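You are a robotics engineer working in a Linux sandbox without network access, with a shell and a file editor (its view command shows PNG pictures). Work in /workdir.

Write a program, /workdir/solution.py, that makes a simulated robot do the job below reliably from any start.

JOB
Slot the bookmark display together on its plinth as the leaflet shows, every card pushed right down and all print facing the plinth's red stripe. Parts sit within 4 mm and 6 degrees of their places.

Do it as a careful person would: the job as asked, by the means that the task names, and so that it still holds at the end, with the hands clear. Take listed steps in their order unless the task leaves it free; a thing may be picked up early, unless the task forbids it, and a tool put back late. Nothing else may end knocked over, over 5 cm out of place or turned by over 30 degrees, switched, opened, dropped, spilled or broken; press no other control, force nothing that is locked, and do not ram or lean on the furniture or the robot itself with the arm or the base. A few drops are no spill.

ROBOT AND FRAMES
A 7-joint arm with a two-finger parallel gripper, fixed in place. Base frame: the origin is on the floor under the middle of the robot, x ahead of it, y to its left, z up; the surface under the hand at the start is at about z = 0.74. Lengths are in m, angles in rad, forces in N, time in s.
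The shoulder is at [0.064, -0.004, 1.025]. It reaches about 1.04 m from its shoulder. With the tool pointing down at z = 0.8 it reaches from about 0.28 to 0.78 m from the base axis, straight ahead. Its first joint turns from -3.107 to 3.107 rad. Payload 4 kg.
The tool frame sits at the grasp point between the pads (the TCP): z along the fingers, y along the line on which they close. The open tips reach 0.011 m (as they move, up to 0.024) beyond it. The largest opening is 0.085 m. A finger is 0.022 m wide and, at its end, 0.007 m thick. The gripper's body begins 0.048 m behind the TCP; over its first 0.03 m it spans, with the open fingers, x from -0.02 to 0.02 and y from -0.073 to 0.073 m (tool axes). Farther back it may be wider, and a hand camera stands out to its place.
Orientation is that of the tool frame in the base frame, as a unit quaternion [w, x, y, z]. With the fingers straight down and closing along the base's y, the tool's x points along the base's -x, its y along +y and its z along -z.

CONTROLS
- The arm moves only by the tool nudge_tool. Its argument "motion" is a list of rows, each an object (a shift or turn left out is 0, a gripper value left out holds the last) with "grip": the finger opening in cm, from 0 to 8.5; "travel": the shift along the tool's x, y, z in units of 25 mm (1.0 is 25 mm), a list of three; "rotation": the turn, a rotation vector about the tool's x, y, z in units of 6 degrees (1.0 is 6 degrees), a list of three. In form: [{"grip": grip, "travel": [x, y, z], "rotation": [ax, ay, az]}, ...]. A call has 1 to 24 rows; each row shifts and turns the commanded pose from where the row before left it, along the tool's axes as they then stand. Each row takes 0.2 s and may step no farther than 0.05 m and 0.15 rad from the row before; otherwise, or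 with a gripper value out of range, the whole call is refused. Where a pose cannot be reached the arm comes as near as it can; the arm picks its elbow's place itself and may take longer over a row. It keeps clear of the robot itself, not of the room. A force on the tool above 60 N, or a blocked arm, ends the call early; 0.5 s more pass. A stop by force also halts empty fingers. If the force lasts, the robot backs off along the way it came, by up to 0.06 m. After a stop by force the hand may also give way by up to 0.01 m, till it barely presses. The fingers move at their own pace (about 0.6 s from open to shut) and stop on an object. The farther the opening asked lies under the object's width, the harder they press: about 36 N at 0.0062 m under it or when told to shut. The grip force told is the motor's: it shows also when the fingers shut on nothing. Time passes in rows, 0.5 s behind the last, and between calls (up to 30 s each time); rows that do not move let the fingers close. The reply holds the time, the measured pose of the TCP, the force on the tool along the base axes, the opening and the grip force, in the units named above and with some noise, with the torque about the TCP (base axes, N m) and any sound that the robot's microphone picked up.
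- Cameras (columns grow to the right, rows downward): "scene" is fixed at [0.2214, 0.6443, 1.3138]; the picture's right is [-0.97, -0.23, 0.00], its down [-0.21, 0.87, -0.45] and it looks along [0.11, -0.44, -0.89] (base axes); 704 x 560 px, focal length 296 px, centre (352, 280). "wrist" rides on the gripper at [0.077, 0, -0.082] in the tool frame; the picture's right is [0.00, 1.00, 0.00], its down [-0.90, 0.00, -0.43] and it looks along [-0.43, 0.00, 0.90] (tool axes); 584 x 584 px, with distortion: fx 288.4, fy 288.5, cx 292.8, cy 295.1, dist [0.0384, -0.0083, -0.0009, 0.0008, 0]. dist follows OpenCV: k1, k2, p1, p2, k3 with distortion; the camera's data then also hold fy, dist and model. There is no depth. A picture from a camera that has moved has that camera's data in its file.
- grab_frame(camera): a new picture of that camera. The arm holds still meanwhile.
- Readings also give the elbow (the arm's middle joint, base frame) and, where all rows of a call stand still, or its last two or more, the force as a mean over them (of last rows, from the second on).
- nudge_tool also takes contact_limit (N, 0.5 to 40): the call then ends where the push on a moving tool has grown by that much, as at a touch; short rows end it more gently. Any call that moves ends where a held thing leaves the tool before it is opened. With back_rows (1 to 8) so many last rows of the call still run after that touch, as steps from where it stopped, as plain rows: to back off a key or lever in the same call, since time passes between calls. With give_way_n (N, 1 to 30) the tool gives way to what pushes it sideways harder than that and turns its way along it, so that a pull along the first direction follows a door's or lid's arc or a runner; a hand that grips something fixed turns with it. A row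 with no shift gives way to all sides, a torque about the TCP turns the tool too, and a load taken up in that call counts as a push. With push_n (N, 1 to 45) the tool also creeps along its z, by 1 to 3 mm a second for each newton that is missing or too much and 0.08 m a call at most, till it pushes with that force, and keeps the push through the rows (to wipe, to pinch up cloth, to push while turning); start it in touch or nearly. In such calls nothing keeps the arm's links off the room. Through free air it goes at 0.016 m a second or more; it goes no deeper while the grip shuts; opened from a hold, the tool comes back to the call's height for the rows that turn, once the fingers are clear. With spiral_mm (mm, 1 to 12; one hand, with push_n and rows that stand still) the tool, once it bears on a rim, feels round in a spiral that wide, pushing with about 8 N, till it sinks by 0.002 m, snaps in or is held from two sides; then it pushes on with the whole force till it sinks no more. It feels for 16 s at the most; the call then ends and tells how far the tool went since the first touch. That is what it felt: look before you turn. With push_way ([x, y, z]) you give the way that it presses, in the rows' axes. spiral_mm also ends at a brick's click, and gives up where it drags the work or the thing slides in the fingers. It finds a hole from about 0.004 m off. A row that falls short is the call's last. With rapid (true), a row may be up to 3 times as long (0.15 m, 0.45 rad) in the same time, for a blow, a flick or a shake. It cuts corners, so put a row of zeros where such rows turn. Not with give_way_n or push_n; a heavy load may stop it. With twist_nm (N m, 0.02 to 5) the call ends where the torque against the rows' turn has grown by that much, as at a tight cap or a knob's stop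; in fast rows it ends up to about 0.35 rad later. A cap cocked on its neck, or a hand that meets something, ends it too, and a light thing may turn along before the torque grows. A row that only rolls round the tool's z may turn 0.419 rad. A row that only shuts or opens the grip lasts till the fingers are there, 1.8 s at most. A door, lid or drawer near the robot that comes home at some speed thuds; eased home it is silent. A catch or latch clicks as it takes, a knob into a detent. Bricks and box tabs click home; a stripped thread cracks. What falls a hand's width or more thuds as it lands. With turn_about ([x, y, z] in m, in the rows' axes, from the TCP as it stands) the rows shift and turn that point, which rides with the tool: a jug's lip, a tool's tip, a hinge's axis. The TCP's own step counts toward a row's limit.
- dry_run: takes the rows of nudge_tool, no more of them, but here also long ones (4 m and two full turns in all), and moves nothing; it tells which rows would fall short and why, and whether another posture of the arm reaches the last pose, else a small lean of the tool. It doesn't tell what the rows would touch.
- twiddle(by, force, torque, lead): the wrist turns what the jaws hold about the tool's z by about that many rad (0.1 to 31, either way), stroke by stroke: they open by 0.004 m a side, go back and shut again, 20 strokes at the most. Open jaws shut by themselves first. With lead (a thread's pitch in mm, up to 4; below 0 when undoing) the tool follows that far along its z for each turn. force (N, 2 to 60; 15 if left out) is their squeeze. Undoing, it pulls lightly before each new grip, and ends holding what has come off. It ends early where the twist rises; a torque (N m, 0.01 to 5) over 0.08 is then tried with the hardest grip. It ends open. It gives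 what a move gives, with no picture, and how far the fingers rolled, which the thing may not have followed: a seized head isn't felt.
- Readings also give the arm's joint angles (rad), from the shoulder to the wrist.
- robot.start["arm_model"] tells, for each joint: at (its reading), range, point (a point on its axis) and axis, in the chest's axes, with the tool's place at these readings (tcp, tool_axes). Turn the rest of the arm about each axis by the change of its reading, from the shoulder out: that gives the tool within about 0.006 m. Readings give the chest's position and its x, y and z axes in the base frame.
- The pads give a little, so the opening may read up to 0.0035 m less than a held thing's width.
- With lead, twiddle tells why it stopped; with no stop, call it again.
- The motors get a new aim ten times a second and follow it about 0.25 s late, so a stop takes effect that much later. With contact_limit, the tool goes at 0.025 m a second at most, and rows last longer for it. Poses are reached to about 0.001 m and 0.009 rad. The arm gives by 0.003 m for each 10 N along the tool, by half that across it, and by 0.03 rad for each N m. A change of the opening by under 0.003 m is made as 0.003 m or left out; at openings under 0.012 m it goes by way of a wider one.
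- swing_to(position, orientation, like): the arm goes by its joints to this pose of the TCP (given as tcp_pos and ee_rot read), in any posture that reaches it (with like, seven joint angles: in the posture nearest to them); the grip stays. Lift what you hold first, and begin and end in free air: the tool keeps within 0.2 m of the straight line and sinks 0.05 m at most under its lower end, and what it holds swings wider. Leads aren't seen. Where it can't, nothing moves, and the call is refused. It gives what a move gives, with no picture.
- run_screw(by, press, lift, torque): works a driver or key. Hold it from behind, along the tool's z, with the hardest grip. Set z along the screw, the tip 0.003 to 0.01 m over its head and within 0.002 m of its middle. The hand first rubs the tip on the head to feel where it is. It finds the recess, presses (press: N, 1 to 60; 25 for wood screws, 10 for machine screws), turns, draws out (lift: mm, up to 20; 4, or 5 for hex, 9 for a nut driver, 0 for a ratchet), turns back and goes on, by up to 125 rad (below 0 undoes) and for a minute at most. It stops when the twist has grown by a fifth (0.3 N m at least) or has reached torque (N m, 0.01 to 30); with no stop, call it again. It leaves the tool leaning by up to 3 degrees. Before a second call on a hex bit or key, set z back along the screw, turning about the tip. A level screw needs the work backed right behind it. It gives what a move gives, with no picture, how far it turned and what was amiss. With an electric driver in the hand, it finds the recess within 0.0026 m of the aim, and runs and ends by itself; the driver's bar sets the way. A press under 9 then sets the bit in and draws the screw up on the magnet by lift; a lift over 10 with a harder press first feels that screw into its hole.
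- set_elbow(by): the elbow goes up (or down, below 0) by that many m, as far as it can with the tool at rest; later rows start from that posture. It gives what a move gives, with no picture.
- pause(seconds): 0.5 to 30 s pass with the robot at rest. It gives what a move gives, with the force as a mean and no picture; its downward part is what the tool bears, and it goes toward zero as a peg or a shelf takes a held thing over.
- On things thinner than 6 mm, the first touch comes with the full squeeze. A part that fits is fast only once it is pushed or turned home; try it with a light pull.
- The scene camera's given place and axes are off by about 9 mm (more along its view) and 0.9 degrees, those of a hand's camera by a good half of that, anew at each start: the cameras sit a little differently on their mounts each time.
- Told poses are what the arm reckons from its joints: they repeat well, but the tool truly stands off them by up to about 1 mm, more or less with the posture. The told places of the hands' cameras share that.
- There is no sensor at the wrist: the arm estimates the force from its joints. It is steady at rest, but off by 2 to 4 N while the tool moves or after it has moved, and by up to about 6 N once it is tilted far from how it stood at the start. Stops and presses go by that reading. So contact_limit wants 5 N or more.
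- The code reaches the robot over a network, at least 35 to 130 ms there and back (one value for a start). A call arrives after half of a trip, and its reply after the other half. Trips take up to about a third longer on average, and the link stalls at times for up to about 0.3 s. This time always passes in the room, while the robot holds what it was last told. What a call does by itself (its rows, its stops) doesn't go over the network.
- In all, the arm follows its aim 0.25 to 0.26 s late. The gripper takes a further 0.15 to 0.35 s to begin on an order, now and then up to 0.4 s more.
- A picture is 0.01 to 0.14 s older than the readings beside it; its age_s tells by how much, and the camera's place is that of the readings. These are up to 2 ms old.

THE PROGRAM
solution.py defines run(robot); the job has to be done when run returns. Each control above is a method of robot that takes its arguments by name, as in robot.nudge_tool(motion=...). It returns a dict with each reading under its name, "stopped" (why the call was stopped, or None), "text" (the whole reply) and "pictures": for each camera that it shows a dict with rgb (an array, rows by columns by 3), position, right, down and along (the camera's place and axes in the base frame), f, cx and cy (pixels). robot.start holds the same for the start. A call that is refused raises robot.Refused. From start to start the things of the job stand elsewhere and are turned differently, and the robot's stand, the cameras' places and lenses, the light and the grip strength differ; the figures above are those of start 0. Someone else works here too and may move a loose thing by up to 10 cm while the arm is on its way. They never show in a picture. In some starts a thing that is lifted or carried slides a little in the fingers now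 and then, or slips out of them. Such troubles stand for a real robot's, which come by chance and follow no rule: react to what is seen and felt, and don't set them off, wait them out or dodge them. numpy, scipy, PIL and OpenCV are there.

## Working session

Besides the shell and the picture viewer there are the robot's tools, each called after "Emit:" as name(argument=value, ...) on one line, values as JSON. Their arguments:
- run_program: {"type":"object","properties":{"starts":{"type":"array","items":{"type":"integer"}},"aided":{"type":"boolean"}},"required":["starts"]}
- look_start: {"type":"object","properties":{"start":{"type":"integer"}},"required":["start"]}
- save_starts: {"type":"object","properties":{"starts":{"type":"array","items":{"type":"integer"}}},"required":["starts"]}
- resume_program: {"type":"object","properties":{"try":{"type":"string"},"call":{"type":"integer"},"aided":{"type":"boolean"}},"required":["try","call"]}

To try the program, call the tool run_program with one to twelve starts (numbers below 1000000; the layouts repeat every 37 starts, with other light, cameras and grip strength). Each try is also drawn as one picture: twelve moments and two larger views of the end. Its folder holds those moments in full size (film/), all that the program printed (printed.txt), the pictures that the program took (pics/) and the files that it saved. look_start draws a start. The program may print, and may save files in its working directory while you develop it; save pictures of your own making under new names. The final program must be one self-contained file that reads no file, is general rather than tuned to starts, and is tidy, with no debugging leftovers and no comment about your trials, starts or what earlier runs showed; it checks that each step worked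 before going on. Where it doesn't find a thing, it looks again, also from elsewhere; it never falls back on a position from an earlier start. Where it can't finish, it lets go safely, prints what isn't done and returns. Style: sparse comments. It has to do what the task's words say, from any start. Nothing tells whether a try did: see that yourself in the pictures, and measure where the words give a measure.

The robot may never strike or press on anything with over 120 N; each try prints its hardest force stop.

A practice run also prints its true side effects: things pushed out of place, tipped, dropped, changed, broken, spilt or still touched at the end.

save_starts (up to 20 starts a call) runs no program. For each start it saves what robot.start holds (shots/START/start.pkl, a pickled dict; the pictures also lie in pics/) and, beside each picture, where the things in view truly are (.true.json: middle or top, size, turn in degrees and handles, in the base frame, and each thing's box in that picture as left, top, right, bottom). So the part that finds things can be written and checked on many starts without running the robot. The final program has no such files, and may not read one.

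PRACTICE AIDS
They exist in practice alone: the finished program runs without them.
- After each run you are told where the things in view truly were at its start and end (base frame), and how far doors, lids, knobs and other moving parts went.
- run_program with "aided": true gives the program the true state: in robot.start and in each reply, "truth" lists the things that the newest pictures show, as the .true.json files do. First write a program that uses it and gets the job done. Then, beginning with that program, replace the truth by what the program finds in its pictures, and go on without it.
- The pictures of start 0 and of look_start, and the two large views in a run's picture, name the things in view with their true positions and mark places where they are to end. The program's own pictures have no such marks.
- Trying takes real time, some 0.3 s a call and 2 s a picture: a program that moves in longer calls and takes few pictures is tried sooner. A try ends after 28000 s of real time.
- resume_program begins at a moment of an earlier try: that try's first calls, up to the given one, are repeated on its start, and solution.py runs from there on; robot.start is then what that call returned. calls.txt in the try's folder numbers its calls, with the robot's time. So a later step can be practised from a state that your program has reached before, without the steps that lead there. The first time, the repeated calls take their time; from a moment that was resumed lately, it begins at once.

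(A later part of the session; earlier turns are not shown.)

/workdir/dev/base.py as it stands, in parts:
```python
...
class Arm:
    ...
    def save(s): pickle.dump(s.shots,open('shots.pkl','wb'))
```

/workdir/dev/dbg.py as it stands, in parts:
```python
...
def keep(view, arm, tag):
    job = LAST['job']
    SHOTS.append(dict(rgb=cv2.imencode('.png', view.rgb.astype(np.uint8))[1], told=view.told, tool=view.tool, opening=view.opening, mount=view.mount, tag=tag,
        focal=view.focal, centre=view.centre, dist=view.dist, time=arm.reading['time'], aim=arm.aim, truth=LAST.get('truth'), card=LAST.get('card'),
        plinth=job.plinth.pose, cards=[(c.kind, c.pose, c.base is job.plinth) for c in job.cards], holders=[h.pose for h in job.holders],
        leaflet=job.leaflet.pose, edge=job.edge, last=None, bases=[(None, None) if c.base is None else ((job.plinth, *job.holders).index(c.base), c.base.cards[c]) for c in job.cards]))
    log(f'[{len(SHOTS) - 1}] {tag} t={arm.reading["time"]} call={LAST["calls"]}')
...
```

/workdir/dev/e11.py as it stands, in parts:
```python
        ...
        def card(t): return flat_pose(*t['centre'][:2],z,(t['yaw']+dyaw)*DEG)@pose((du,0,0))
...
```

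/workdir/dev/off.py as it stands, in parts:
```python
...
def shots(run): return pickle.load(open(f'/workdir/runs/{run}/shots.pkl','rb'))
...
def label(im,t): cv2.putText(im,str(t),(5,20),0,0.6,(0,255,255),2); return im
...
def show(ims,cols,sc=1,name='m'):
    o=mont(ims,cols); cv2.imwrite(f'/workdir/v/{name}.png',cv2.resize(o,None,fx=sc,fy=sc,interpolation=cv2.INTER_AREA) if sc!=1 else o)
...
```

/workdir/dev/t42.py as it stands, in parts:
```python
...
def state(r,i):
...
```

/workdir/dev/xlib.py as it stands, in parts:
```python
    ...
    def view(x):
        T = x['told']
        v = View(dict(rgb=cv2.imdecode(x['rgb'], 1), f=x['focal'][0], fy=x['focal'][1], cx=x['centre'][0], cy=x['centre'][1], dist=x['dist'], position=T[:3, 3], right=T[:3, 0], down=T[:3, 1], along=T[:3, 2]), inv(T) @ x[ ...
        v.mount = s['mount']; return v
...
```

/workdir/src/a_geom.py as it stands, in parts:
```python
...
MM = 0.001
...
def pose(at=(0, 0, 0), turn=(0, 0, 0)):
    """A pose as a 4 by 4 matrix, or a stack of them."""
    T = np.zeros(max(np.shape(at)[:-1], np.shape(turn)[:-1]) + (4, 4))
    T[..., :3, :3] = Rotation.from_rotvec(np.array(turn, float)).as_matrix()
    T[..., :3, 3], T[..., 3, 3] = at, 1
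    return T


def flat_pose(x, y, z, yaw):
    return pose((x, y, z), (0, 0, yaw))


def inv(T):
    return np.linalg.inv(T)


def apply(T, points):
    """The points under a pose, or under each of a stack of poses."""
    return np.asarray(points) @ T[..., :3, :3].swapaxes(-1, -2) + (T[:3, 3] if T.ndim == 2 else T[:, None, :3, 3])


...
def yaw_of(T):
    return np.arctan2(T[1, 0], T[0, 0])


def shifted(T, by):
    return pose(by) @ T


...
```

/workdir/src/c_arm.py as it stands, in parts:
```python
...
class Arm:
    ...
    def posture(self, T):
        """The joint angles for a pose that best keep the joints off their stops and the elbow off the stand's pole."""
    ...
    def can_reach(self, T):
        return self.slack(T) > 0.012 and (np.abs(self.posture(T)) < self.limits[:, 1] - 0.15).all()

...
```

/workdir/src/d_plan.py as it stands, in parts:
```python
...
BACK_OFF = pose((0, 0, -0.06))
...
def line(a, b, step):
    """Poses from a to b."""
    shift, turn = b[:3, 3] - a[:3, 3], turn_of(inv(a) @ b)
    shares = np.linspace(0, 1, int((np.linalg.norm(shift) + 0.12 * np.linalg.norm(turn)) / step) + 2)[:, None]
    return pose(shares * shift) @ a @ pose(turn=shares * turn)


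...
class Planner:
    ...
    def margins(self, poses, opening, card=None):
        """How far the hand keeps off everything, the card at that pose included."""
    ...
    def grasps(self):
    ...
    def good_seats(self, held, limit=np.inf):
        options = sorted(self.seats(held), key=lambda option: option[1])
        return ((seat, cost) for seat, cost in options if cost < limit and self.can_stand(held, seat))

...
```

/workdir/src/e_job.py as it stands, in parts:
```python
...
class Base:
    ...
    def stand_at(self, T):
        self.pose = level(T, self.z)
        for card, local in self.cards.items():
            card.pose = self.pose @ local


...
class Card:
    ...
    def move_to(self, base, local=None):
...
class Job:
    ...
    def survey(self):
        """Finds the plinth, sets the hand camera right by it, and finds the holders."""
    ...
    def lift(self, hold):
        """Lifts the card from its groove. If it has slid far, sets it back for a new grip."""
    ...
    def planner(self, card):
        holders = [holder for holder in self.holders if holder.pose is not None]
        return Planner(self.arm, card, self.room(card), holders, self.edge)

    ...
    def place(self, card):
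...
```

View /workdir/v/m.png

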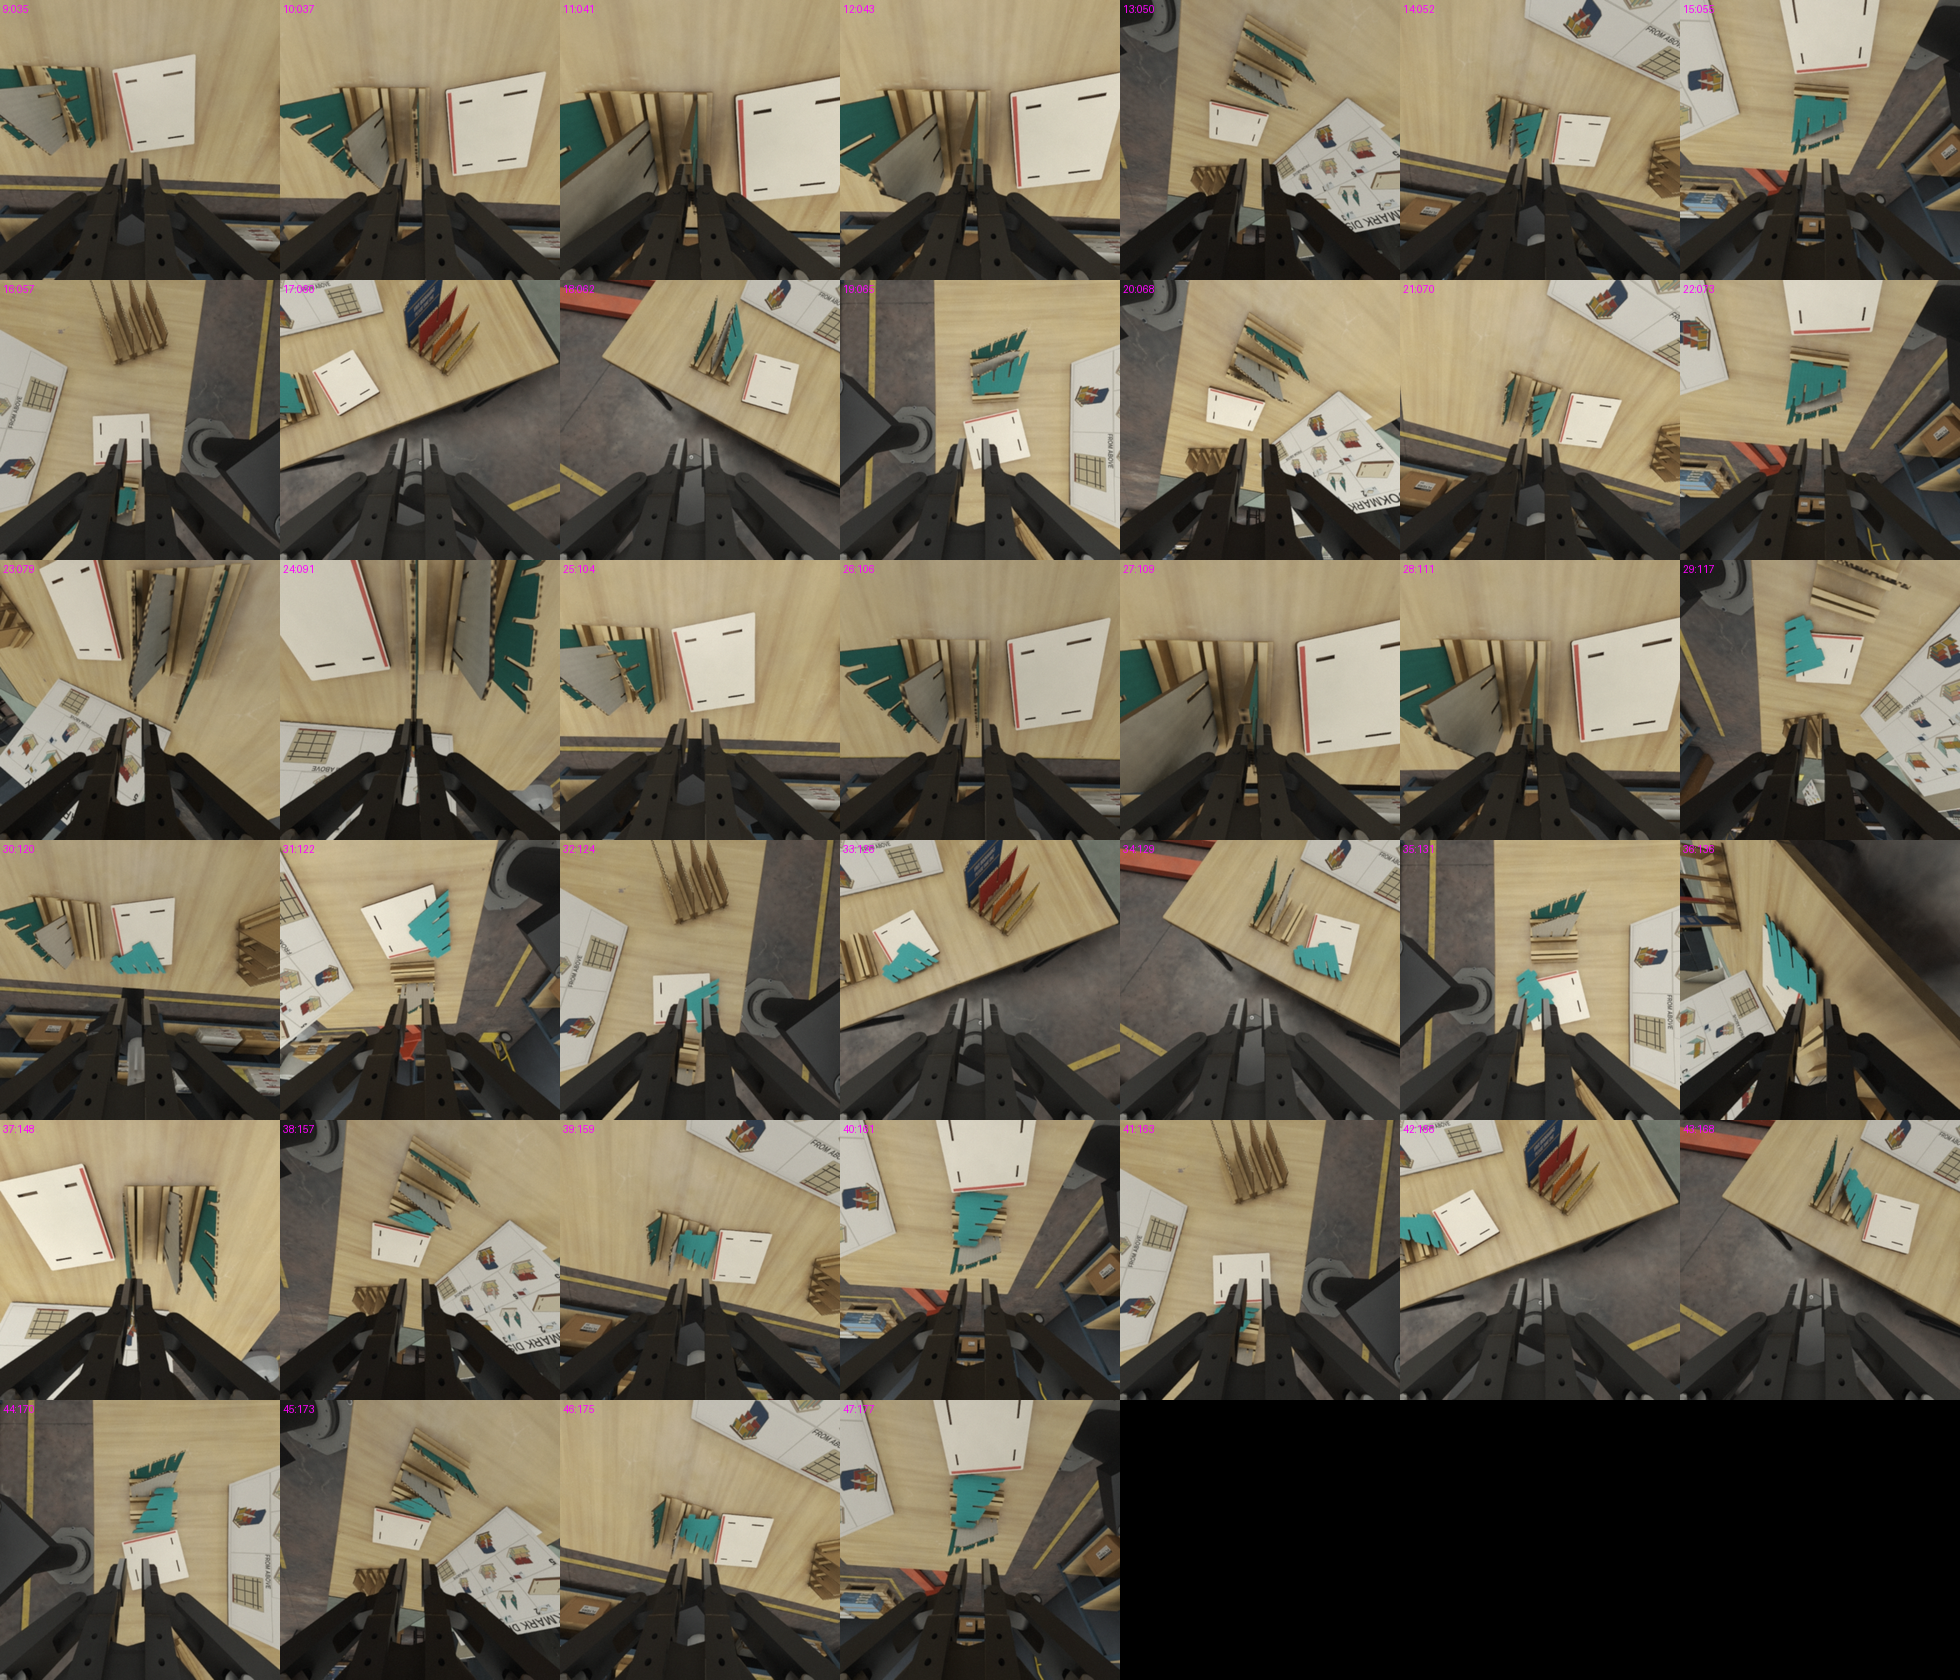

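```bash
cd /workdir && python3 - <<'E'
from PIL import Image
W=Image.new('RGB',(1800,600))
for k,(n,b) in enumerate((('136',(130,130,430,430)),('148',(170,110,430,370)),('175',(170,170,430,430)))):
    import glob
    f=sorted(glob.glob('runs/098_start88/pics/*_wrist.png'))[(36,37,46)[k]]
    W.paste(Image.open(f).convert('RGB').crop(b).resize((600,600),Image.BICUBIC),(600*k,0))
W.save('v/m.png')
E
cat src/d_plan.py | sed -n 37,290p
```

```text
def line(a, b, step):
    """Poses from a to b."""
    shift, turn = b[:3, 3] - a[:3, 3], turn_of(inv(a) @ b)
    shares = np.linspace(0, 1, int((np.linalg.norm(shift) + 0.12 * np.linalg.norm(turn)) / step) + 2)[:, None]
    return pose(shares * shift) @ a @ pose(turn=shares * turn)


class Grasp:
    """`approach` is the open hand's pose in the card's frame and `held` the card's in the shut hand's.

    A pitched hand gets one finger under the edge of a lying card, which then tips up between the pads."""

    def __init__(self, approach, held, opening, cost):
        self.approach, self.held, self.opening, self.cost = approach, held, opening, cost
        self.lift = None


class Planner:
    """Finds a way to take a loose card by its faces and stand it in a free groove, touching nothing else."""

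    def __init__(self, arm, card, room, holders, edge):
        self.arm, self.card, self.room, self.edge = arm, card, room, edge
        self.grooves = [(holder, flat_pose(0, across, 0, facing)) for holder in holders
                        for across in holder.free_grooves() for facing in (0, np.pi)]
        self.slab = SLABS[card.kind]
        self.hull = Slab(self.slab.hull[:, ::2] / MM)
        self.rests = list(rests_of(self.slab))
        self.skin = np.vstack([EDGES[card.kind].points[::2], self.slab.face(7 * MM)])
        self.sunk = np.minimum(clearance(room, apply(card.pose, self.skin)), 0) - 1.2 * MM

    def margins(self, poses, opening, card=None):
        """How far the hand keeps off everything, the card at that pose included."""
        centres, radii = hand_spheres(opening)
        points = apply(poses, centres)
        solids = self.room + ([] if card is None else [(self.card.kind, card)])
        _, inward, up = np.moveaxis(apply(inv(self.edge), points), -1, 0)
        table = np.clip(-inward - 2 * MM, up + MM, up + 0.025)
        return (np.minimum(clearance(solids, points), table) - radii).min(-1)

    def open_to_above(self, T, opening, card):
        """Whether the open hand can come down and in along its fingers to that pose."""
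        arm, back = self.arm, T @ BACK_OFF
        top = shifted(back, (0, 0, 0.2))
        return (self.margins(line(T, back, 5 * MM), opening, card).min() > 0.5 * MM
                and self.margins(line(back, top, 0.01), opening, card).min() > 4 * MM
                and arm.can_reach(T) and arm.can_reach(back) and np.abs(arm.posture(top) - arm.posture(T)).max() < 2.2)

    def passes(self, tools, cards):
        """Whether the shut hand and the card can go through these poses without shoving anything."""
        return self.margins(tools, 4 * MM).min() > 0 and np.sum(clearance(self.room, apply(cards, self.skin)) < self.sunk) < 4

    def times_tried(self, poses):
        """How often the hand has gone for the card at about these poses."""
        return sum(np.linalg.norm((poses - T) * (1, 1, 1, 5), axis=(1, 2)) < 0.8 for T in self.card.tried)

    def grasps(self):
        points, ways = self.hull.rim(10 * MM, 3 * MM)
        edges = pose(points, np.outer(-np.arctan2(ways[:, 2], ways[:, 0]), (0, 1, 0)))
        pad = np.array(list(product(np.arange(-10, 11, 2.5), [0], np.arange(-21, 0, 2.5)))) * MM
        shove, found = 5 * np.linalg.norm(self.card.pose[:2, 1]), []
        for slant, pitch, depth in product(range(-45, 46, 15), (0, 12, 24, 33, 42, 52), (8, 13, 20, 30)):
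            if pitch and (abs(slant) > 30 or depth > 20):
                continue
            slant, pitch, depth = slant * DEG, pitch * DEG, depth * MM
            rise = (depth + 11 * MM * abs(np.tan(slant))) * np.tan(pitch)
            opening = round(max(rise + 4 * MM / np.cos(pitch) + 3 * MM + depth / 6, OPEN - MM), 3)
            for side, flip in product((1, -1) if pitch else (1,), (0, np.pi)):
                start = edges @ pose(turn=(0, slant, 0))
                area = (self.slab.depth_at(apply(start, pad + (0, 0, depth))[..., ::2]) > 0).mean(1)
                start, area = start[area > 0.25], area[area > 0.25]
                turned = pose(turn=(0, 0, flip))
                approach = start @ pose(turn=(side * pitch, 0, 0)) @ pose((0, side * rise / 2, depth - fingertip(opening))) @ turned
                held = inv(start @ pose((0, 0, depth - fingertip(4 * MM))) @ turned)
                margin = self.margins(self.card.pose @ approach, opening)
                lever = apply(held, [self.slab.weight])[:, 0, 0] / 0.04
                cost = (pitch / (15 * DEG) + (shove if pitch else 0) + abs(slant) + lever ** 2 + 4 * (1 - area)
                        + 3 * np.maximum(1 - margin / (4 * MM), 0) + 2 * self.times_tried(self.card.pose @ approach))
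                found += [Grasp(approach[i], held[i], opening, cost[i]) for i in np.flatnonzero(margin > 0.5 * MM)]
        return found

    def lift(self, grasp):
        """The tool's way out with the card: tipping it about its far edge, then clear of what is round it."""
        T, card = self.card.pose @ grasp.approach, self.card.pose
        far = pose(apply(inv(grasp.held), (0, 0, apply(grasp.held, self.slab.hull)[:, 2].max())))
        lying, gripped = card @ far, T @ grasp.held @ far
        cards = line(lying, shifted(gripped, (lying - gripped)[:3, 3]), 5 * MM) @ inv(far)
        arc = (cards @ inv(grasp.held) - T)[:, :3, 3]
        tipping = shifted(T, arc - np.linspace(arc[0], 0, len(arc)))
        if not self.passes(tipping, cards):
            return None
        tipped, up = tipping[-1], np.array([0, 0, 1])
        for way in (up, unit(up - T[2, 1] * T[:3, 1]), -T[:3, 2]):
            out = shifted(tipped, 0.1 * way)
            path = np.concatenate([line(tipped, out, 5 * MM), line(out, shifted(out, (0, 0, 0.15)), 0.01)])
            if way[2] > 0.3 and self.arm.can_reach(out) and self.passes(path, path @ grasp.held):
                return tipping[1:], out

    def seats(self, held):
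        """The ways to stand the card in a free groove, with costs: best upright, next with its top toward the robot."""
        for (holder, groove), (rest, askew) in product(self.grooves, self.rests):
            fingers = (groove @ rest)[:3, :3] @ held[2, :3]
            lean = np.arctan2(fingers[0], -fingers[2])
            if abs(lean) < 95 * DEG:
                seat = Seat(holder, groove @ rest, 0.026, play=0.01, force=6, cant=np.copysign(5 * DEG, lean))
                away = seat.pose[:2, 2] @ unit(seat.pose[:2, 3])
                yield seat, lean ** 2 + (7 + 2 * askew + 2 * away if askew else 0)

    def can_fetch(self, card):
        """Whether the hand has room for its usual grip on the card at that pose."""
        return self.margins(card @ pointing_down(self.card.grip, 0), OPEN) > -4.5 * MM

    def can_stand(self, held, seat):
        T = seat.pose @ inv(held)
        over = seat.above(0.06) @ inv(held)
        return (self.margins(line(T, shifted(T, (0, 0, 0.2)), 0.01), OPEN).min() > 4 * MM
                and (seat.local[2, 2] < 0.99 or self.can_fetch(seat.pose))
                and self.open_to_above(T, OPEN, seat.pose) and self.arm.can_reach(over))

    def good_seats(self, held, limit=np.inf):
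        options = sorted(self.seats(held), key=lambda option: option[1])
        return ((seat, cost) for seat, cost in options if cost < limit and self.can_stand(held, seat))

    def best_grasp(self):
        best, least = None, np.inf
        rated = [(grasp.cost + min((cost for _, cost in self.seats(grasp.held)), default=np.inf), grasp) for grasp in self.grasps()]
        for bound, grasp in sorted(rated, key=lambda pair: pair[0]):
            if bound > least - 0.5:
                break
            if not self.open_to_above(self.card.pose @ grasp.approach, grasp.opening, self.card.pose):
                continue
            grasp.lift = self.lift(grasp)
            if grasp.lift:
                for _, cost in islice(self.good_seats(grasp.held, least - grasp.cost), 1):
                    best, least = grasp, grasp.cost + cost
        return best

    def best_slide(self):
        """The tool's way for sliding the card toward the table's edge, from as near its middle as may be."""
        slab, slope = self.slab, np.linalg.norm(self.card.pose[:2, 1])
        if slope > 0.45:
            return None
        relief, beside = Relief(self), slab.rim(0.01)[0] + (SLOT * MM, 0, 0)
        slots = beside[(slab.distance(beside) > MM) & (slab.distance(beside + (3.5 * MM, 0, 0)) < 0)]
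        face = slab.face(0.013)
        inner = face[self.hull.depth_at(face[:, ::2]) > 0.03]
        for spots, hook, brush in ((slots if slope > 0.025 else [], 12 * DEG, 0), (face, 0, 0), (inner, 0, 0.011)):
            for spot in sorted(spots, key=lambda spot: np.linalg.norm(spot - slab.weight)):
                if way := Slide(self, relief, spot, hook, brush).way():
                    return way


class Relief:
    """How high the things round a lying card stand over the table, up to 4 cm. What overhangs the card is left out."""

    CELL = 4 * MM

    def __init__(self, planner):
        self.origin = planner.edge @ pose((-0.7, -0.15, 0))
        grid = np.stack(np.meshgrid(np.arange(0, 1.4, self.CELL), np.arange(0, 0.7, self.CELL), 0), -1)[:, :, 0]
        floor, lying = apply(self.origin, grid), planner.card.pose
        heights = np.max([z * (clearance(planner.room, floor + (0, 0, z)) < 2.5 * MM) for z in np.arange(14) * 3 * MM], 0)
        card = (lying[:3, 3] - floor) @ lying[:3, 1] / lying[2, 1]
        under = planner.slab.distance(apply(inv(lying), floor + card[..., None] * (0, 0, 1))) < self.CELL
        heights[under] = np.clip(card - planner.slab.half, 0, heights)[under]
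        self.maps = np.float32(np.dstack([cv2.dilate(heights, np.ones((size, size))) for size in (1, 3, 5, 9)]))

    def at(self, points):
        """The heights at the points, then the greatest ones within 4, 8 and 16 mm of them."""
        return sample(self.maps, apply(inv(self.origin), points)[:, :2] / self.CELL, cv2.INTER_NEAREST).T


class Slide:
    """Finds a way to slide a lying card, under the shut fingertips, till it sticks out over the table's edge.

    Stops are cells of a grid: along the edge, and toward it. The card rides over what it lies on,
    but never uphill, which would shove that along. With a hook, the hand leans by that angle so that
    a corner of the fingertips sits in a slot, and the way ends once the card is down on the table.
    `brush` is how deep the card's rim may brush things in a tight gap."""

    CELL, STEP_UP = 0.01, 5 * MM

    def __init__(self, planner, relief, spot, hook, brush):
        self.planner, self.arm, self.relief, self.hook = planner, planner.arm, relief, hook
        lying, edge = planner.card.pose, planner.edge
        self.spot = np.r_[apply(lying, spot)[:2], TABLE_Z]
        levelled = pose(turn=np.cross(lying[:3, 1] * np.sign(lying[2, 1]), (0, 0, 1)))
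        self.points = apply(levelled, (planner.skin - spot) @ lying[:3, :3].T)
        self.core = planner.hull.depth_at(planner.skin[:, ::2]) > brush - MM
        self.top = apply(lying, planner.skin)[:, 2].max() - TABLE_Z
        self.along, inward, _ = apply(inv(edge) @ lying, [spot, planner.slab.weight]).min(0) - (0, 0.014, 0)
        self.rows = max(round(inward / self.CELL), 1)
        self.step = edge[:3, :2] * (self.CELL, -inward / self.rows)
        self.ground, self.rest = cache(self.ground), cache(self.rest)

    def ground(self, cell):
        return self.relief.at(self.spot + self.step @ cell + self.points)

    def rest(self, cell):
        """The height of the pressed card's underside at the spot, and its slope."""
        terms = np.insert(self.points[self.core, :2], 0, 1, axis=1)
        plane = linprog((1, 0, 0), -terms, -self.ground(cell)[0, self.core], bounds=(-0.45, 0.45)).x
        return plane[0], plane[1:]

    def propped(self, cell):
        return self.rest(cell)[0] > 0.1 * MM

    def tool(self, cell, stance, above=0.0):
        at = self.spot + self.step @ cell + (0, 0, self.rest(cell)[0] + 2 * self.planner.slab.half + above)
        T = pointing_down(at, stance[0]) @ pose(turn=(*stance[1:], 0))
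        tip = -np.sign(T[2, :3].round(6)) * (0.011, 0.007, fingertip(0))
        return self.arm.within_reach(T @ inv(pose(tip)), tip)

    def way(self):
        """The tool's poses along the way, or None."""
        if self.hook and not self.propped((0, 0)):
            return None
        queue, seen = [], set()
        headings = self.arm.azimuth(self.spot) + np.arange(-135, 136, 45) * DEG
        for stance in product(headings, {-self.hook, self.hook}, {-self.hook, self.hook}):
            descent = [self.tool((0, 0), stance, above) for above in np.arange(0.2, 0.005, -0.01)]
            if self.planner.margins(np.array(descent), 0).min() > MM:
                queue.append((0, 0, stance, [(0, 0)]))
        while queue:
            _, cost, stance, cells = heappop(queue)
            i, j = cells[-1]
            if j == self.rows and len(cells) > 7:
                count = sum(map(self.propped, cells)) + 2 if self.hook else len(cells)
                return [self.tool(cell, stance) for cell in cells[:count]]
            height, slope = self.rest((i, j))
            passable = np.minimum(height + self.points[:, :2] @ slope, self.top) + self.STEP_UP
            for cell in product((i - 1, i, i + 1), (j - 1, j, min(j + 1, self.rows))):
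                hits, *near = self.ground(cell) > passable
                if hits[self.core].any() or (cell, stance) in seen or self.rest(cell)[0] > height + 0.4 * MM:
                    continue
                seen.add((cell, stance))
                T = self.tool(cell, stance, 0.01)
                room = self.planner.margins(T, 0)
                if room > 0 and T[2, 2] < -0.87 and abs(self.along + cell[0] * self.CELL) < 0.5:
                    risk = 4 * hits.sum() + np.any(near, 1) @ (12, 6, 2) + 6 * max(1 - room / 0.01, 0)
                    total = cost + np.hypot(cell[0] - i, cell[1] - j) * (1 + risk)
                    heappush(queue, (total + 1.5 * (self.rows - cell[1]), total, stance, cells + [cell]))
```

View /workdir/v/m.png

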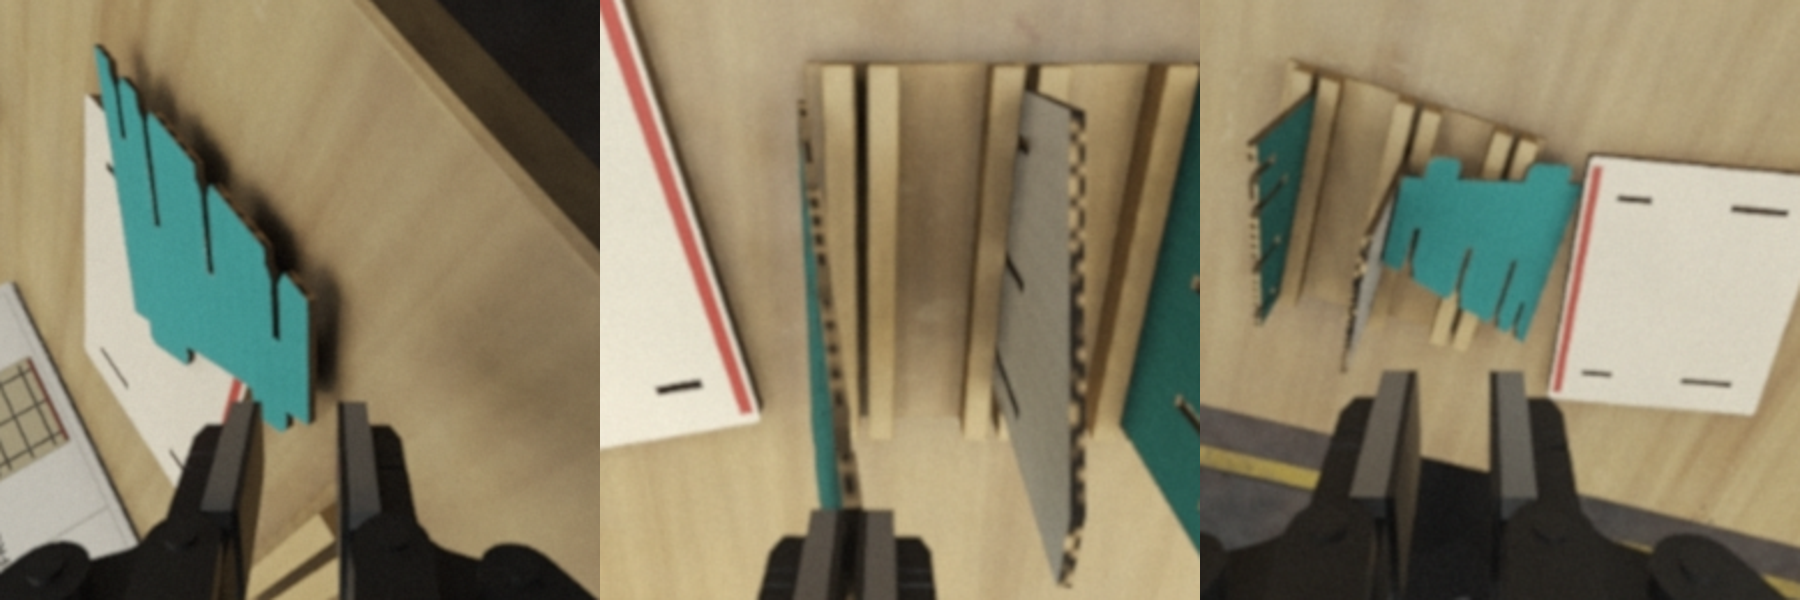

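```bash
cd /workdir && cat > dev/res4.py <<'E'

# practice only: surveys anew, then recovers the first side card from where it lies
def run(robot):
    first = pickle.load(open('/workdir/shots/14/start.pkl', 'rb'))
    for k in ('arm_model', 'chest position'): robot.start.setdefault(k, first[k])
    job = Job(robot); card = job.cards[0]; card.move_to(None); LAST['card'] = card.name
    card.pose = flat_pose(0.32, 0.5, 0.757, -0.75)
    try:
        job.survey(); job.place(card)
    except Unfinished as why: print('Not done:', why)
    finally: pickle.dump(SHOTS, open('shots.pkl', 'wb'))
E
./mk dev/res4.py
for s in 78 82 84 85; do echo $s $(awk '{printf "%s", substr($4,1,1)}' runs/098_start$s/calls.txt | sed 's/\(sg\)\{6,\}/ SEEK /g' | cut -c24-); done
```

```text
78 gsngngnngngnnnnnsngngnngngnnn SEEK nsngnnnnnnnsssssnngnnnnnnnnsngngnngngnnnnsngngnngngnnn SEEK nsngnnnnnnnsnngnnnnnnnnsngngnngngngngnngnnnsngnsngngnngngngngnngnnnsngnsngngnngngnngngnngnnnsngnsngngnngngnngngnngnnnsngnsngngnngngnngngnngnnnsngnsngngnngngngngnngnnnsngnsngngnngngnngngnngnnnsng
82 gsngngnngngnnn SEEK ssssngsgnsngnnnnnnnsnngnnnnnnnnnnsngngnngngngngnngnnnsngnsngngnngngnnnnnsngngnngngngngnngnnnsngnsngngnngngnngngnngnnnsngnsngngnngngnnnnsngngnngngnngngnngnnnsngnsngngnngngnngngnngnnnsngnsngngnngngngngnngnnnsngnsngngnngngnngngnngnnnsng
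84 gsngngnngngngngnngnnnsngnsngngnngngnnn SEEK nsngnnnnnnnsnngnnnnnnnnsngngnngngngngnngnnnsngnsngngnngngngngnngnnnsngnsngngnngngngngnngnnnsngnsngngnngngngngnngnnnsngnsngngnngngngngnngnnnsngnsngngnngngngngnngnnnsng
85 sgsngngnngngnngngnngnngnnnnsngnsngngnngngnnnn SEEK nsnnngngngngngnnnsgssssngsgsgsgsgsgnsngnnnnnnnsnngnnnnnnnnsngngnngngngngnngnnnsngnsngngnngngngngnngnnnsngnsngngnngngnnnnsngngnngngngngnngnnnsngnsngngnngngngngnngnnnsngnsngngnngngnngngnngnnnsngnsngngnngngngngnngnnnsng
```

Emit:
resume_program(try="098_start88", call=128, aided=true)

```text
start 88: the program ran to its end; ended at 523 s after 43 calls; force stops 0; side effects: none; picture: runs/099_start88/film.png
truly, at the start (base frame, m): display plinth middle [0.42, 0.407, 0.746], turned -123.0 degrees; yellow tier card middle [0.647, 0.118, 0.781], turned -16.0 degrees; orange tier card middle [0.66, 0.164, 0.793], turned -16.0 degrees; red tier card middle [0.673, 0.21, 0.804], turned -16.0 degrees; header card middle [0.686, 0.257, 0.818], turned -16.0 degrees; side card middle [0.329, 0.499, 0.809], turned -43.0 degrees; side card middle [0.248, 0.574, 0.809], turned -43.0 degrees; divider card middle [0.282, 0.529, 0.813], turned -43.0 degrees; grooved card holder middle [0.289, 0.537, 0.753], turned 47.0 degrees
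truly, at the end (base frame, m): display plinth middle [0.42, 0.407, 0.746], turned -123.0 degrees; yellow tier card middle [0.647, 0.118, 0.781], turned -16.0 degrees; orange tier card middle [0.66, 0.164, 0.793], turned -16.0 degrees; red tier card middle [0.673, 0.21, 0.804], turned -16.0 degrees; header card middle [0.686, 0.257, 0.818], turned -16.0 degrees; side card middle [0.322, 0.5, 0.78], turned 136.0 degrees; side card middle [0.246, 0.577, 0.809], turned -45.0 degrees; divider card middle [0.278, 0.533, 0.813], turned -45.0 degrees; grooved card holder middle [0.286, 0.539, 0.753], turned 45.0 degrees; bookmark display leaflet middle [0.638, 0.637, 0.873], turned -49.0 degrees
  plan none 130s
  slide side card 1 calls 43-43 0s base None 
Not done: the side card 1 lies where the fingers can't get round it
```

```bash
cd /workdir && cp dev/final_098.py solution.py && cat > dev/t92.py <<'E'
exec(open("/workdir/dev/t60.py").read().rsplit("if __name__",1)[0])
ims=[];keep=[]
for d in sorted(glob.glob('/workdir/runs/09[0-3]_*')+glob.glob('/workdir/runs/08*')):
    r=d.split('/')[-1]
    if not os.path.exists(d+'/shots.pkl'): continue
    S=shots(r); prev=''
    for i,s in enumerate(S):
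        if s['tag'].startswith('watch<sight<insert') and prev.startswith('rescue'):
            keep.append((r,i)); ims.append(label(bgr(view(s))[60:400,232:352].copy(),len(ims)))
        prev=s['tag']
pickle.dump(keep,open('/tmp/pinch.pkl','wb')); print(len(keep)); show(ims[:64],16)
E
python3 dev/t92.py; grep -B1 -A12 "^  plan" runs/091_start3/log.txt | head -40 | cut -c1-160
```

```text
34
-- rescue
  plan none 10s
-- slide
  slide side card 1 calls 71-71 0s base None 
  rescue side card 1 calls 71-71 0s base None 
```

View /workdir/v/m.png

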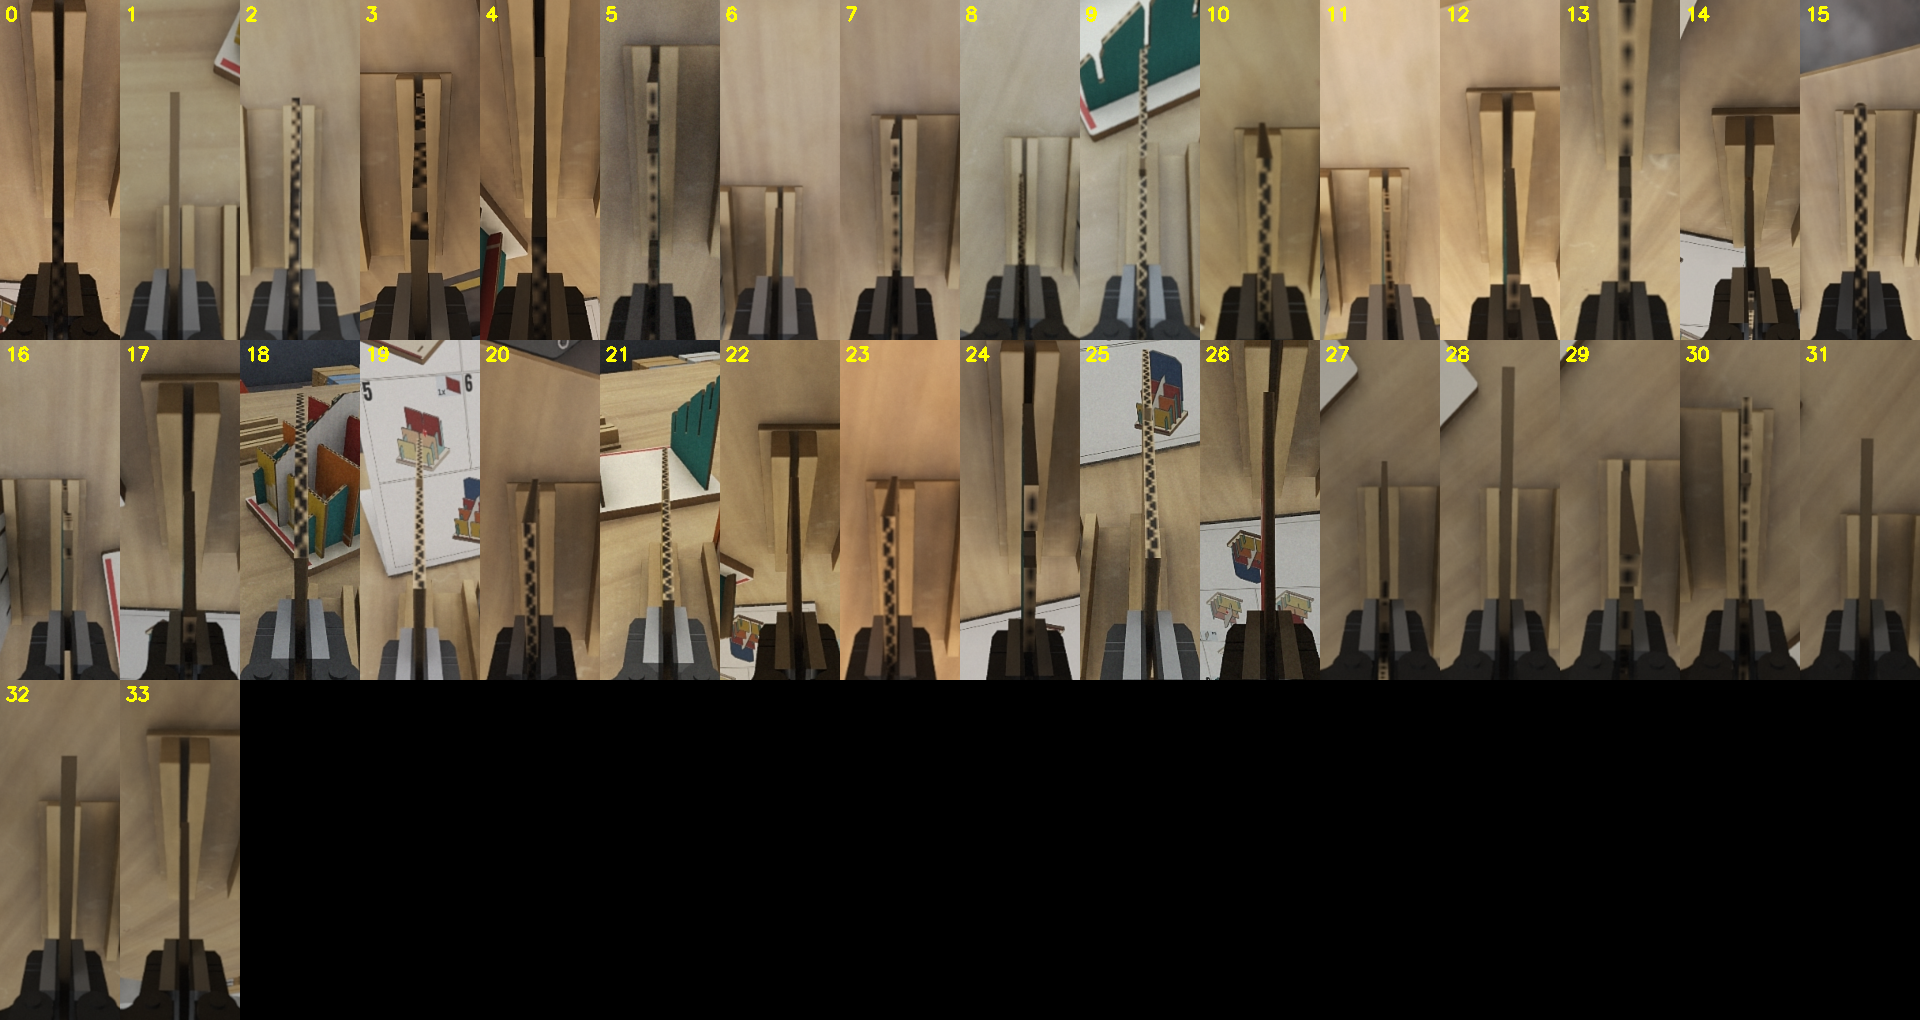

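```bash
cd /workdir && cat > dev/t93.py <<'E'
exec(open("/workdir/dev/t60.py").read().rsplit("if __name__",1)[0])
import collections
def stuck(r):
    S=shots(r); i=[i for i,s in enumerate(S) if s.get('last') is not None][-1]
    job,card,S=state(r,i); job.edge=S[i]['edge']
    for b,T in zip((job.plinth,*job.holders,job.leaflet),S[i]['state']):
        if T is not None: b.stand_at(T)
    card.pose=S[i]['last']; return job,card
if __name__=='__main__':
    job,card=stuck('099_start88'); P=job.planner(card); H=inv(job.holders[0].pose)
    print('slope',np.linalg.norm(card.pose[:2,1]),'hull in holder',(apply(H@card.pose,P.slab.hull)*1000).round().tolist())
    print('edge',(apply(inv(job.edge),card.middle)*1000).round(), 'holder yaw vs edge',np.degrees(yaw_of(inv(job.edge)@job.holders[0].pose)))
    G=P.grasps(); C=collections.Counter(); arm=job.arm
    for g in G:
        T=card.pose@g.approach; back=T@BACK_OFF; top=shifted(back,(0,0,.2))
        if P.margins(line(T,back,5*MM),g.opening,card.pose).min()<=.5*MM: k='in'
        elif P.margins(line(back,top,.01),g.opening,card.pose).min()<=4*MM: k='above'
        elif not arm.can_reach(T): k='reach'
        elif not arm.can_reach(back): k='reach back'
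        elif np.abs(arm.posture(top)-arm.posture(T)).max()>=2.2: k='flip'
        elif not P.lift(g): k='lift'
        elif not list(islice(P.good_seats(g.held),1)): k='seat'
        else: k='ok'
        C[k,tuple(((H@T)[:3,2]*2).round()/2+0.)]+=1
    for k,v in sorted(C.items()): print(k[0],list(map(float,k[1])),v)
E
time python3 dev/t93.py
```

```text
Traceback (most recent call last):
  File "/workdir/dev/t93.py", line 10, in <module>
    job,card=stuck('099_start88'); P=job.planner(card); H=inv(job.holders[0].pose)
             ~~~~~^^^^^^^^^^^^^^^
  File "/workdir/dev/t93.py", line 5, in stuck
    job,card,S=state(r,i); job.edge=S[i]['edge']
               ~~~~~^^^^^
  File "<string>", line 7, in state
  File "/workdir/src/e_job.py", line 30, in stand_at
    self.pose = level(T, self.z)
                ~~~~~^^^^^^^^^^^
  File "/workdir/src/e_job.py", line 88, in level
    return flat_pose(T[0, 3], T[1, 3], z, yaw_of(T))
                     ~^^^^^^
TypeError: 'NoneType' object is not subscriptable

real	0m0.886s
user	0m0.945s
sys	0m0.120s
```

```bash
cd /workdir && grep -v "swing like" runs/099_start88/log.txt | sed -n 22,75p | cut -c1-130
```

```text
    fit plinth 2 0.92 450 [-0.   0.  -0.2 -0.3 -0.2  0. ] true[-0.9  0.5  0.2] yaw 0.6 tilt 0/0
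    cal [ 5.9  0.4 -7.8 -0.1  0.1 -0. ] 0.13 true[-0.9  0.5 -0. ] yaw 0.6 tilt 0/0
[5] crossview<wide_views<survey t=415.7 call=17
[6] overview<wide_views<survey t=422.1 call=19
[7] overview<wide_views<survey t=425.3 call=21
[8] crossview<wide_views<survey t=431.6 call=23
    fit plinth 2 0.69 1866 [ 0.6 -0.2  0.4  0.   0.  -0.2] true[-1.5  0.7 -0.4] yaw 0.8 tilt 0/0
    fit groove 5 0.45 3231 [-3.1  1.  -0.5 -0.  -0.  -2.2] 
    fit groove 5 0.10 3399 [13.8 -3.7 -0.1  0.  -0.  -2.7] 
    fit groove 5 0.19 3431 [-3.2 -1.6  0.2 -0.   0.  -5.6] 
    fit groove 5 0.23 3376 [-0.8  4.  -0.4  0.  -0.  -3.6] 
    fit groove 8 0.68 4283 [ 4.5  0.8 -1.   0.   0.  -0.9] 
    fit groove 8 0.68 4280 [-14.8  -4.4  -1.    0.    0.   -0.9] 
    fit groove 8 0.55 4365 [16.1  6.8 -1.2  0.  -0.   1.9] 
    fit groove 8 0.33 4193 [ 3.8  3.5  0.4 -0.  -0.   5.9] 
    fit leaflet 1 0.59 929 [-13.2  14.5   0.3  -0.   -0.   -1.7] 
    fit leaflet 1 0.66 924 [ 6.1  3.   0.1 -0.  -0.   4.1] 
    fit leaflet 1 0.27 934 [-14.   22.8  -0.   -0.   -0.  -11.1] 
    fit leaflet 1 0.26 940 [ 1.8 24.8 -0.1  0.  -0.   1.7] 
  take_stock -> None
===== side card 1
-- seek
[9] look_round<seek<place t=450.7 call=25
[10] look_round<seek<place t=455.5 call=27
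[11] look_round<seek<place t=460.4 call=29
[12] crossview<wide_views<seek t=463.8 call=31
[13] overview<wide_views<seek t=470.2 call=33
[14] overview<wide_views<seek t=473.4 call=35
[15] crossview<wide_views<seek t=479.8 call=37
    fit plinth 2 0.64 2625 [-1.5 -0.6 -0.4  0.   0.   0.3] true[0.  1.4 0.4] yaw 0.6 tilt 0/0
    fit groove 5 0.48 5264 [ 1.  -0.7 -0.1  0.  -0.   0.1] 
    fit groove 5 0.18 5376 [ 3.2 -3.2 -0.5  0.   0.  -4.4] 
    fit groove 5 0.18 5214 [ -4.7 -12.1   0.3  -0.   -0.   -1. ] 
    fit groove 5 0.18 5279 [11.4  4.2 -0.3 -0.  -0.  -4.2] 
    fit groove 8 0.61 3697 [-0.2  0.3 -1.1 -0.  -0.  -0.1] 
    fit leaflet 1 0.78 1252 [ 0.3  0.4 -0.9 -0.   0.   0. ] 
  take_stock -> None
    fit side 1 0.69 2540 [ 0.1 -1.5 -0.3  1.1 -0.   0.1] true[ 0.5  0.4 -0.4] yaw -90.3 tilt 91/90
    fit side 1 0.69 2566 [ 5.5 -5.9  1.9  2.1 -1.2  5.6] true[ 0.6 -0.  -0.2] yaw -90.3 tilt 91/90
    fit side 1 0.64 2564 [ 0.9  2.1 -0.1 10.1  1.4 -1.5] true[ 0.7 -0.1 -0.1] yaw -89.9 tilt 88/90
    fit side 1 0.56 2522 [-0.1 -5.  -1.1 -2.4  0.5 -5.4] true[ 0.5 -0.4  0. ] yaw -89.9 tilt 95/90
    fit side 1 0.16 2327 [-1.2  3.1  2.8  0.2 -1.8  0.1] true[  3.3  -1.7 -32.4] yaw -91.1 tilt 2/90
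    fit side 1 0.10 2121 [-2.1 -0.3  2.  -0.9 -2.2 -2.4] true[-132.    79.8  -20.2] yaw -98.1 tilt 2/90
[16] look_round<seek<place t=513.4 call=39
[17] look_round<seek<place t=518.2 call=41
[18] look_round<seek<place t=523.2 call=43
    fit side 1 0.69 2528 [ 0.5 -0.1  0.2  1.2 -0.2  0.9] true[ 0.5  0.7 -0.4] yaw -90.2 tilt 91/90
    fit side 1 0.69 2539 [-0.2  0.7  0.   7.4  1.  -1.7] true[ 0.6  0.6 -0.4] yaw -90.2 tilt 90/90
    fit side 1 0.58 2566 [ 5.2 -5.1 -1.6  3.8 -2.4  7.8] true[ 0.8 -2.3 -0.5] yaw -90.2 tilt 90/90
    fit side 1 0.36 2504 [ 1.4  5.1  1.7  2.7  1.3 -1.4] true[0.3 2.1 1.2] yaw -89.8 tilt 82/90
    fit side 1 0.69 2528 [ 0.1 -0.4  0.2  0.4 -0.   0.6] true[ 0.5  0.7 -0.4] yaw -90.2 tilt 91/90
    fit side 1 0.11 2045 [-4.5 -1.   4.8 -1.5 -1.5 -1.9] true[-129.4   81.3  -23.8] yaw -98.5 tilt 2/90
  seek side card 1 calls 23-43 92s base None true[ 0.5  0.7 -0.4] yaw -90.2 tilt 91/90
-- rescue
```

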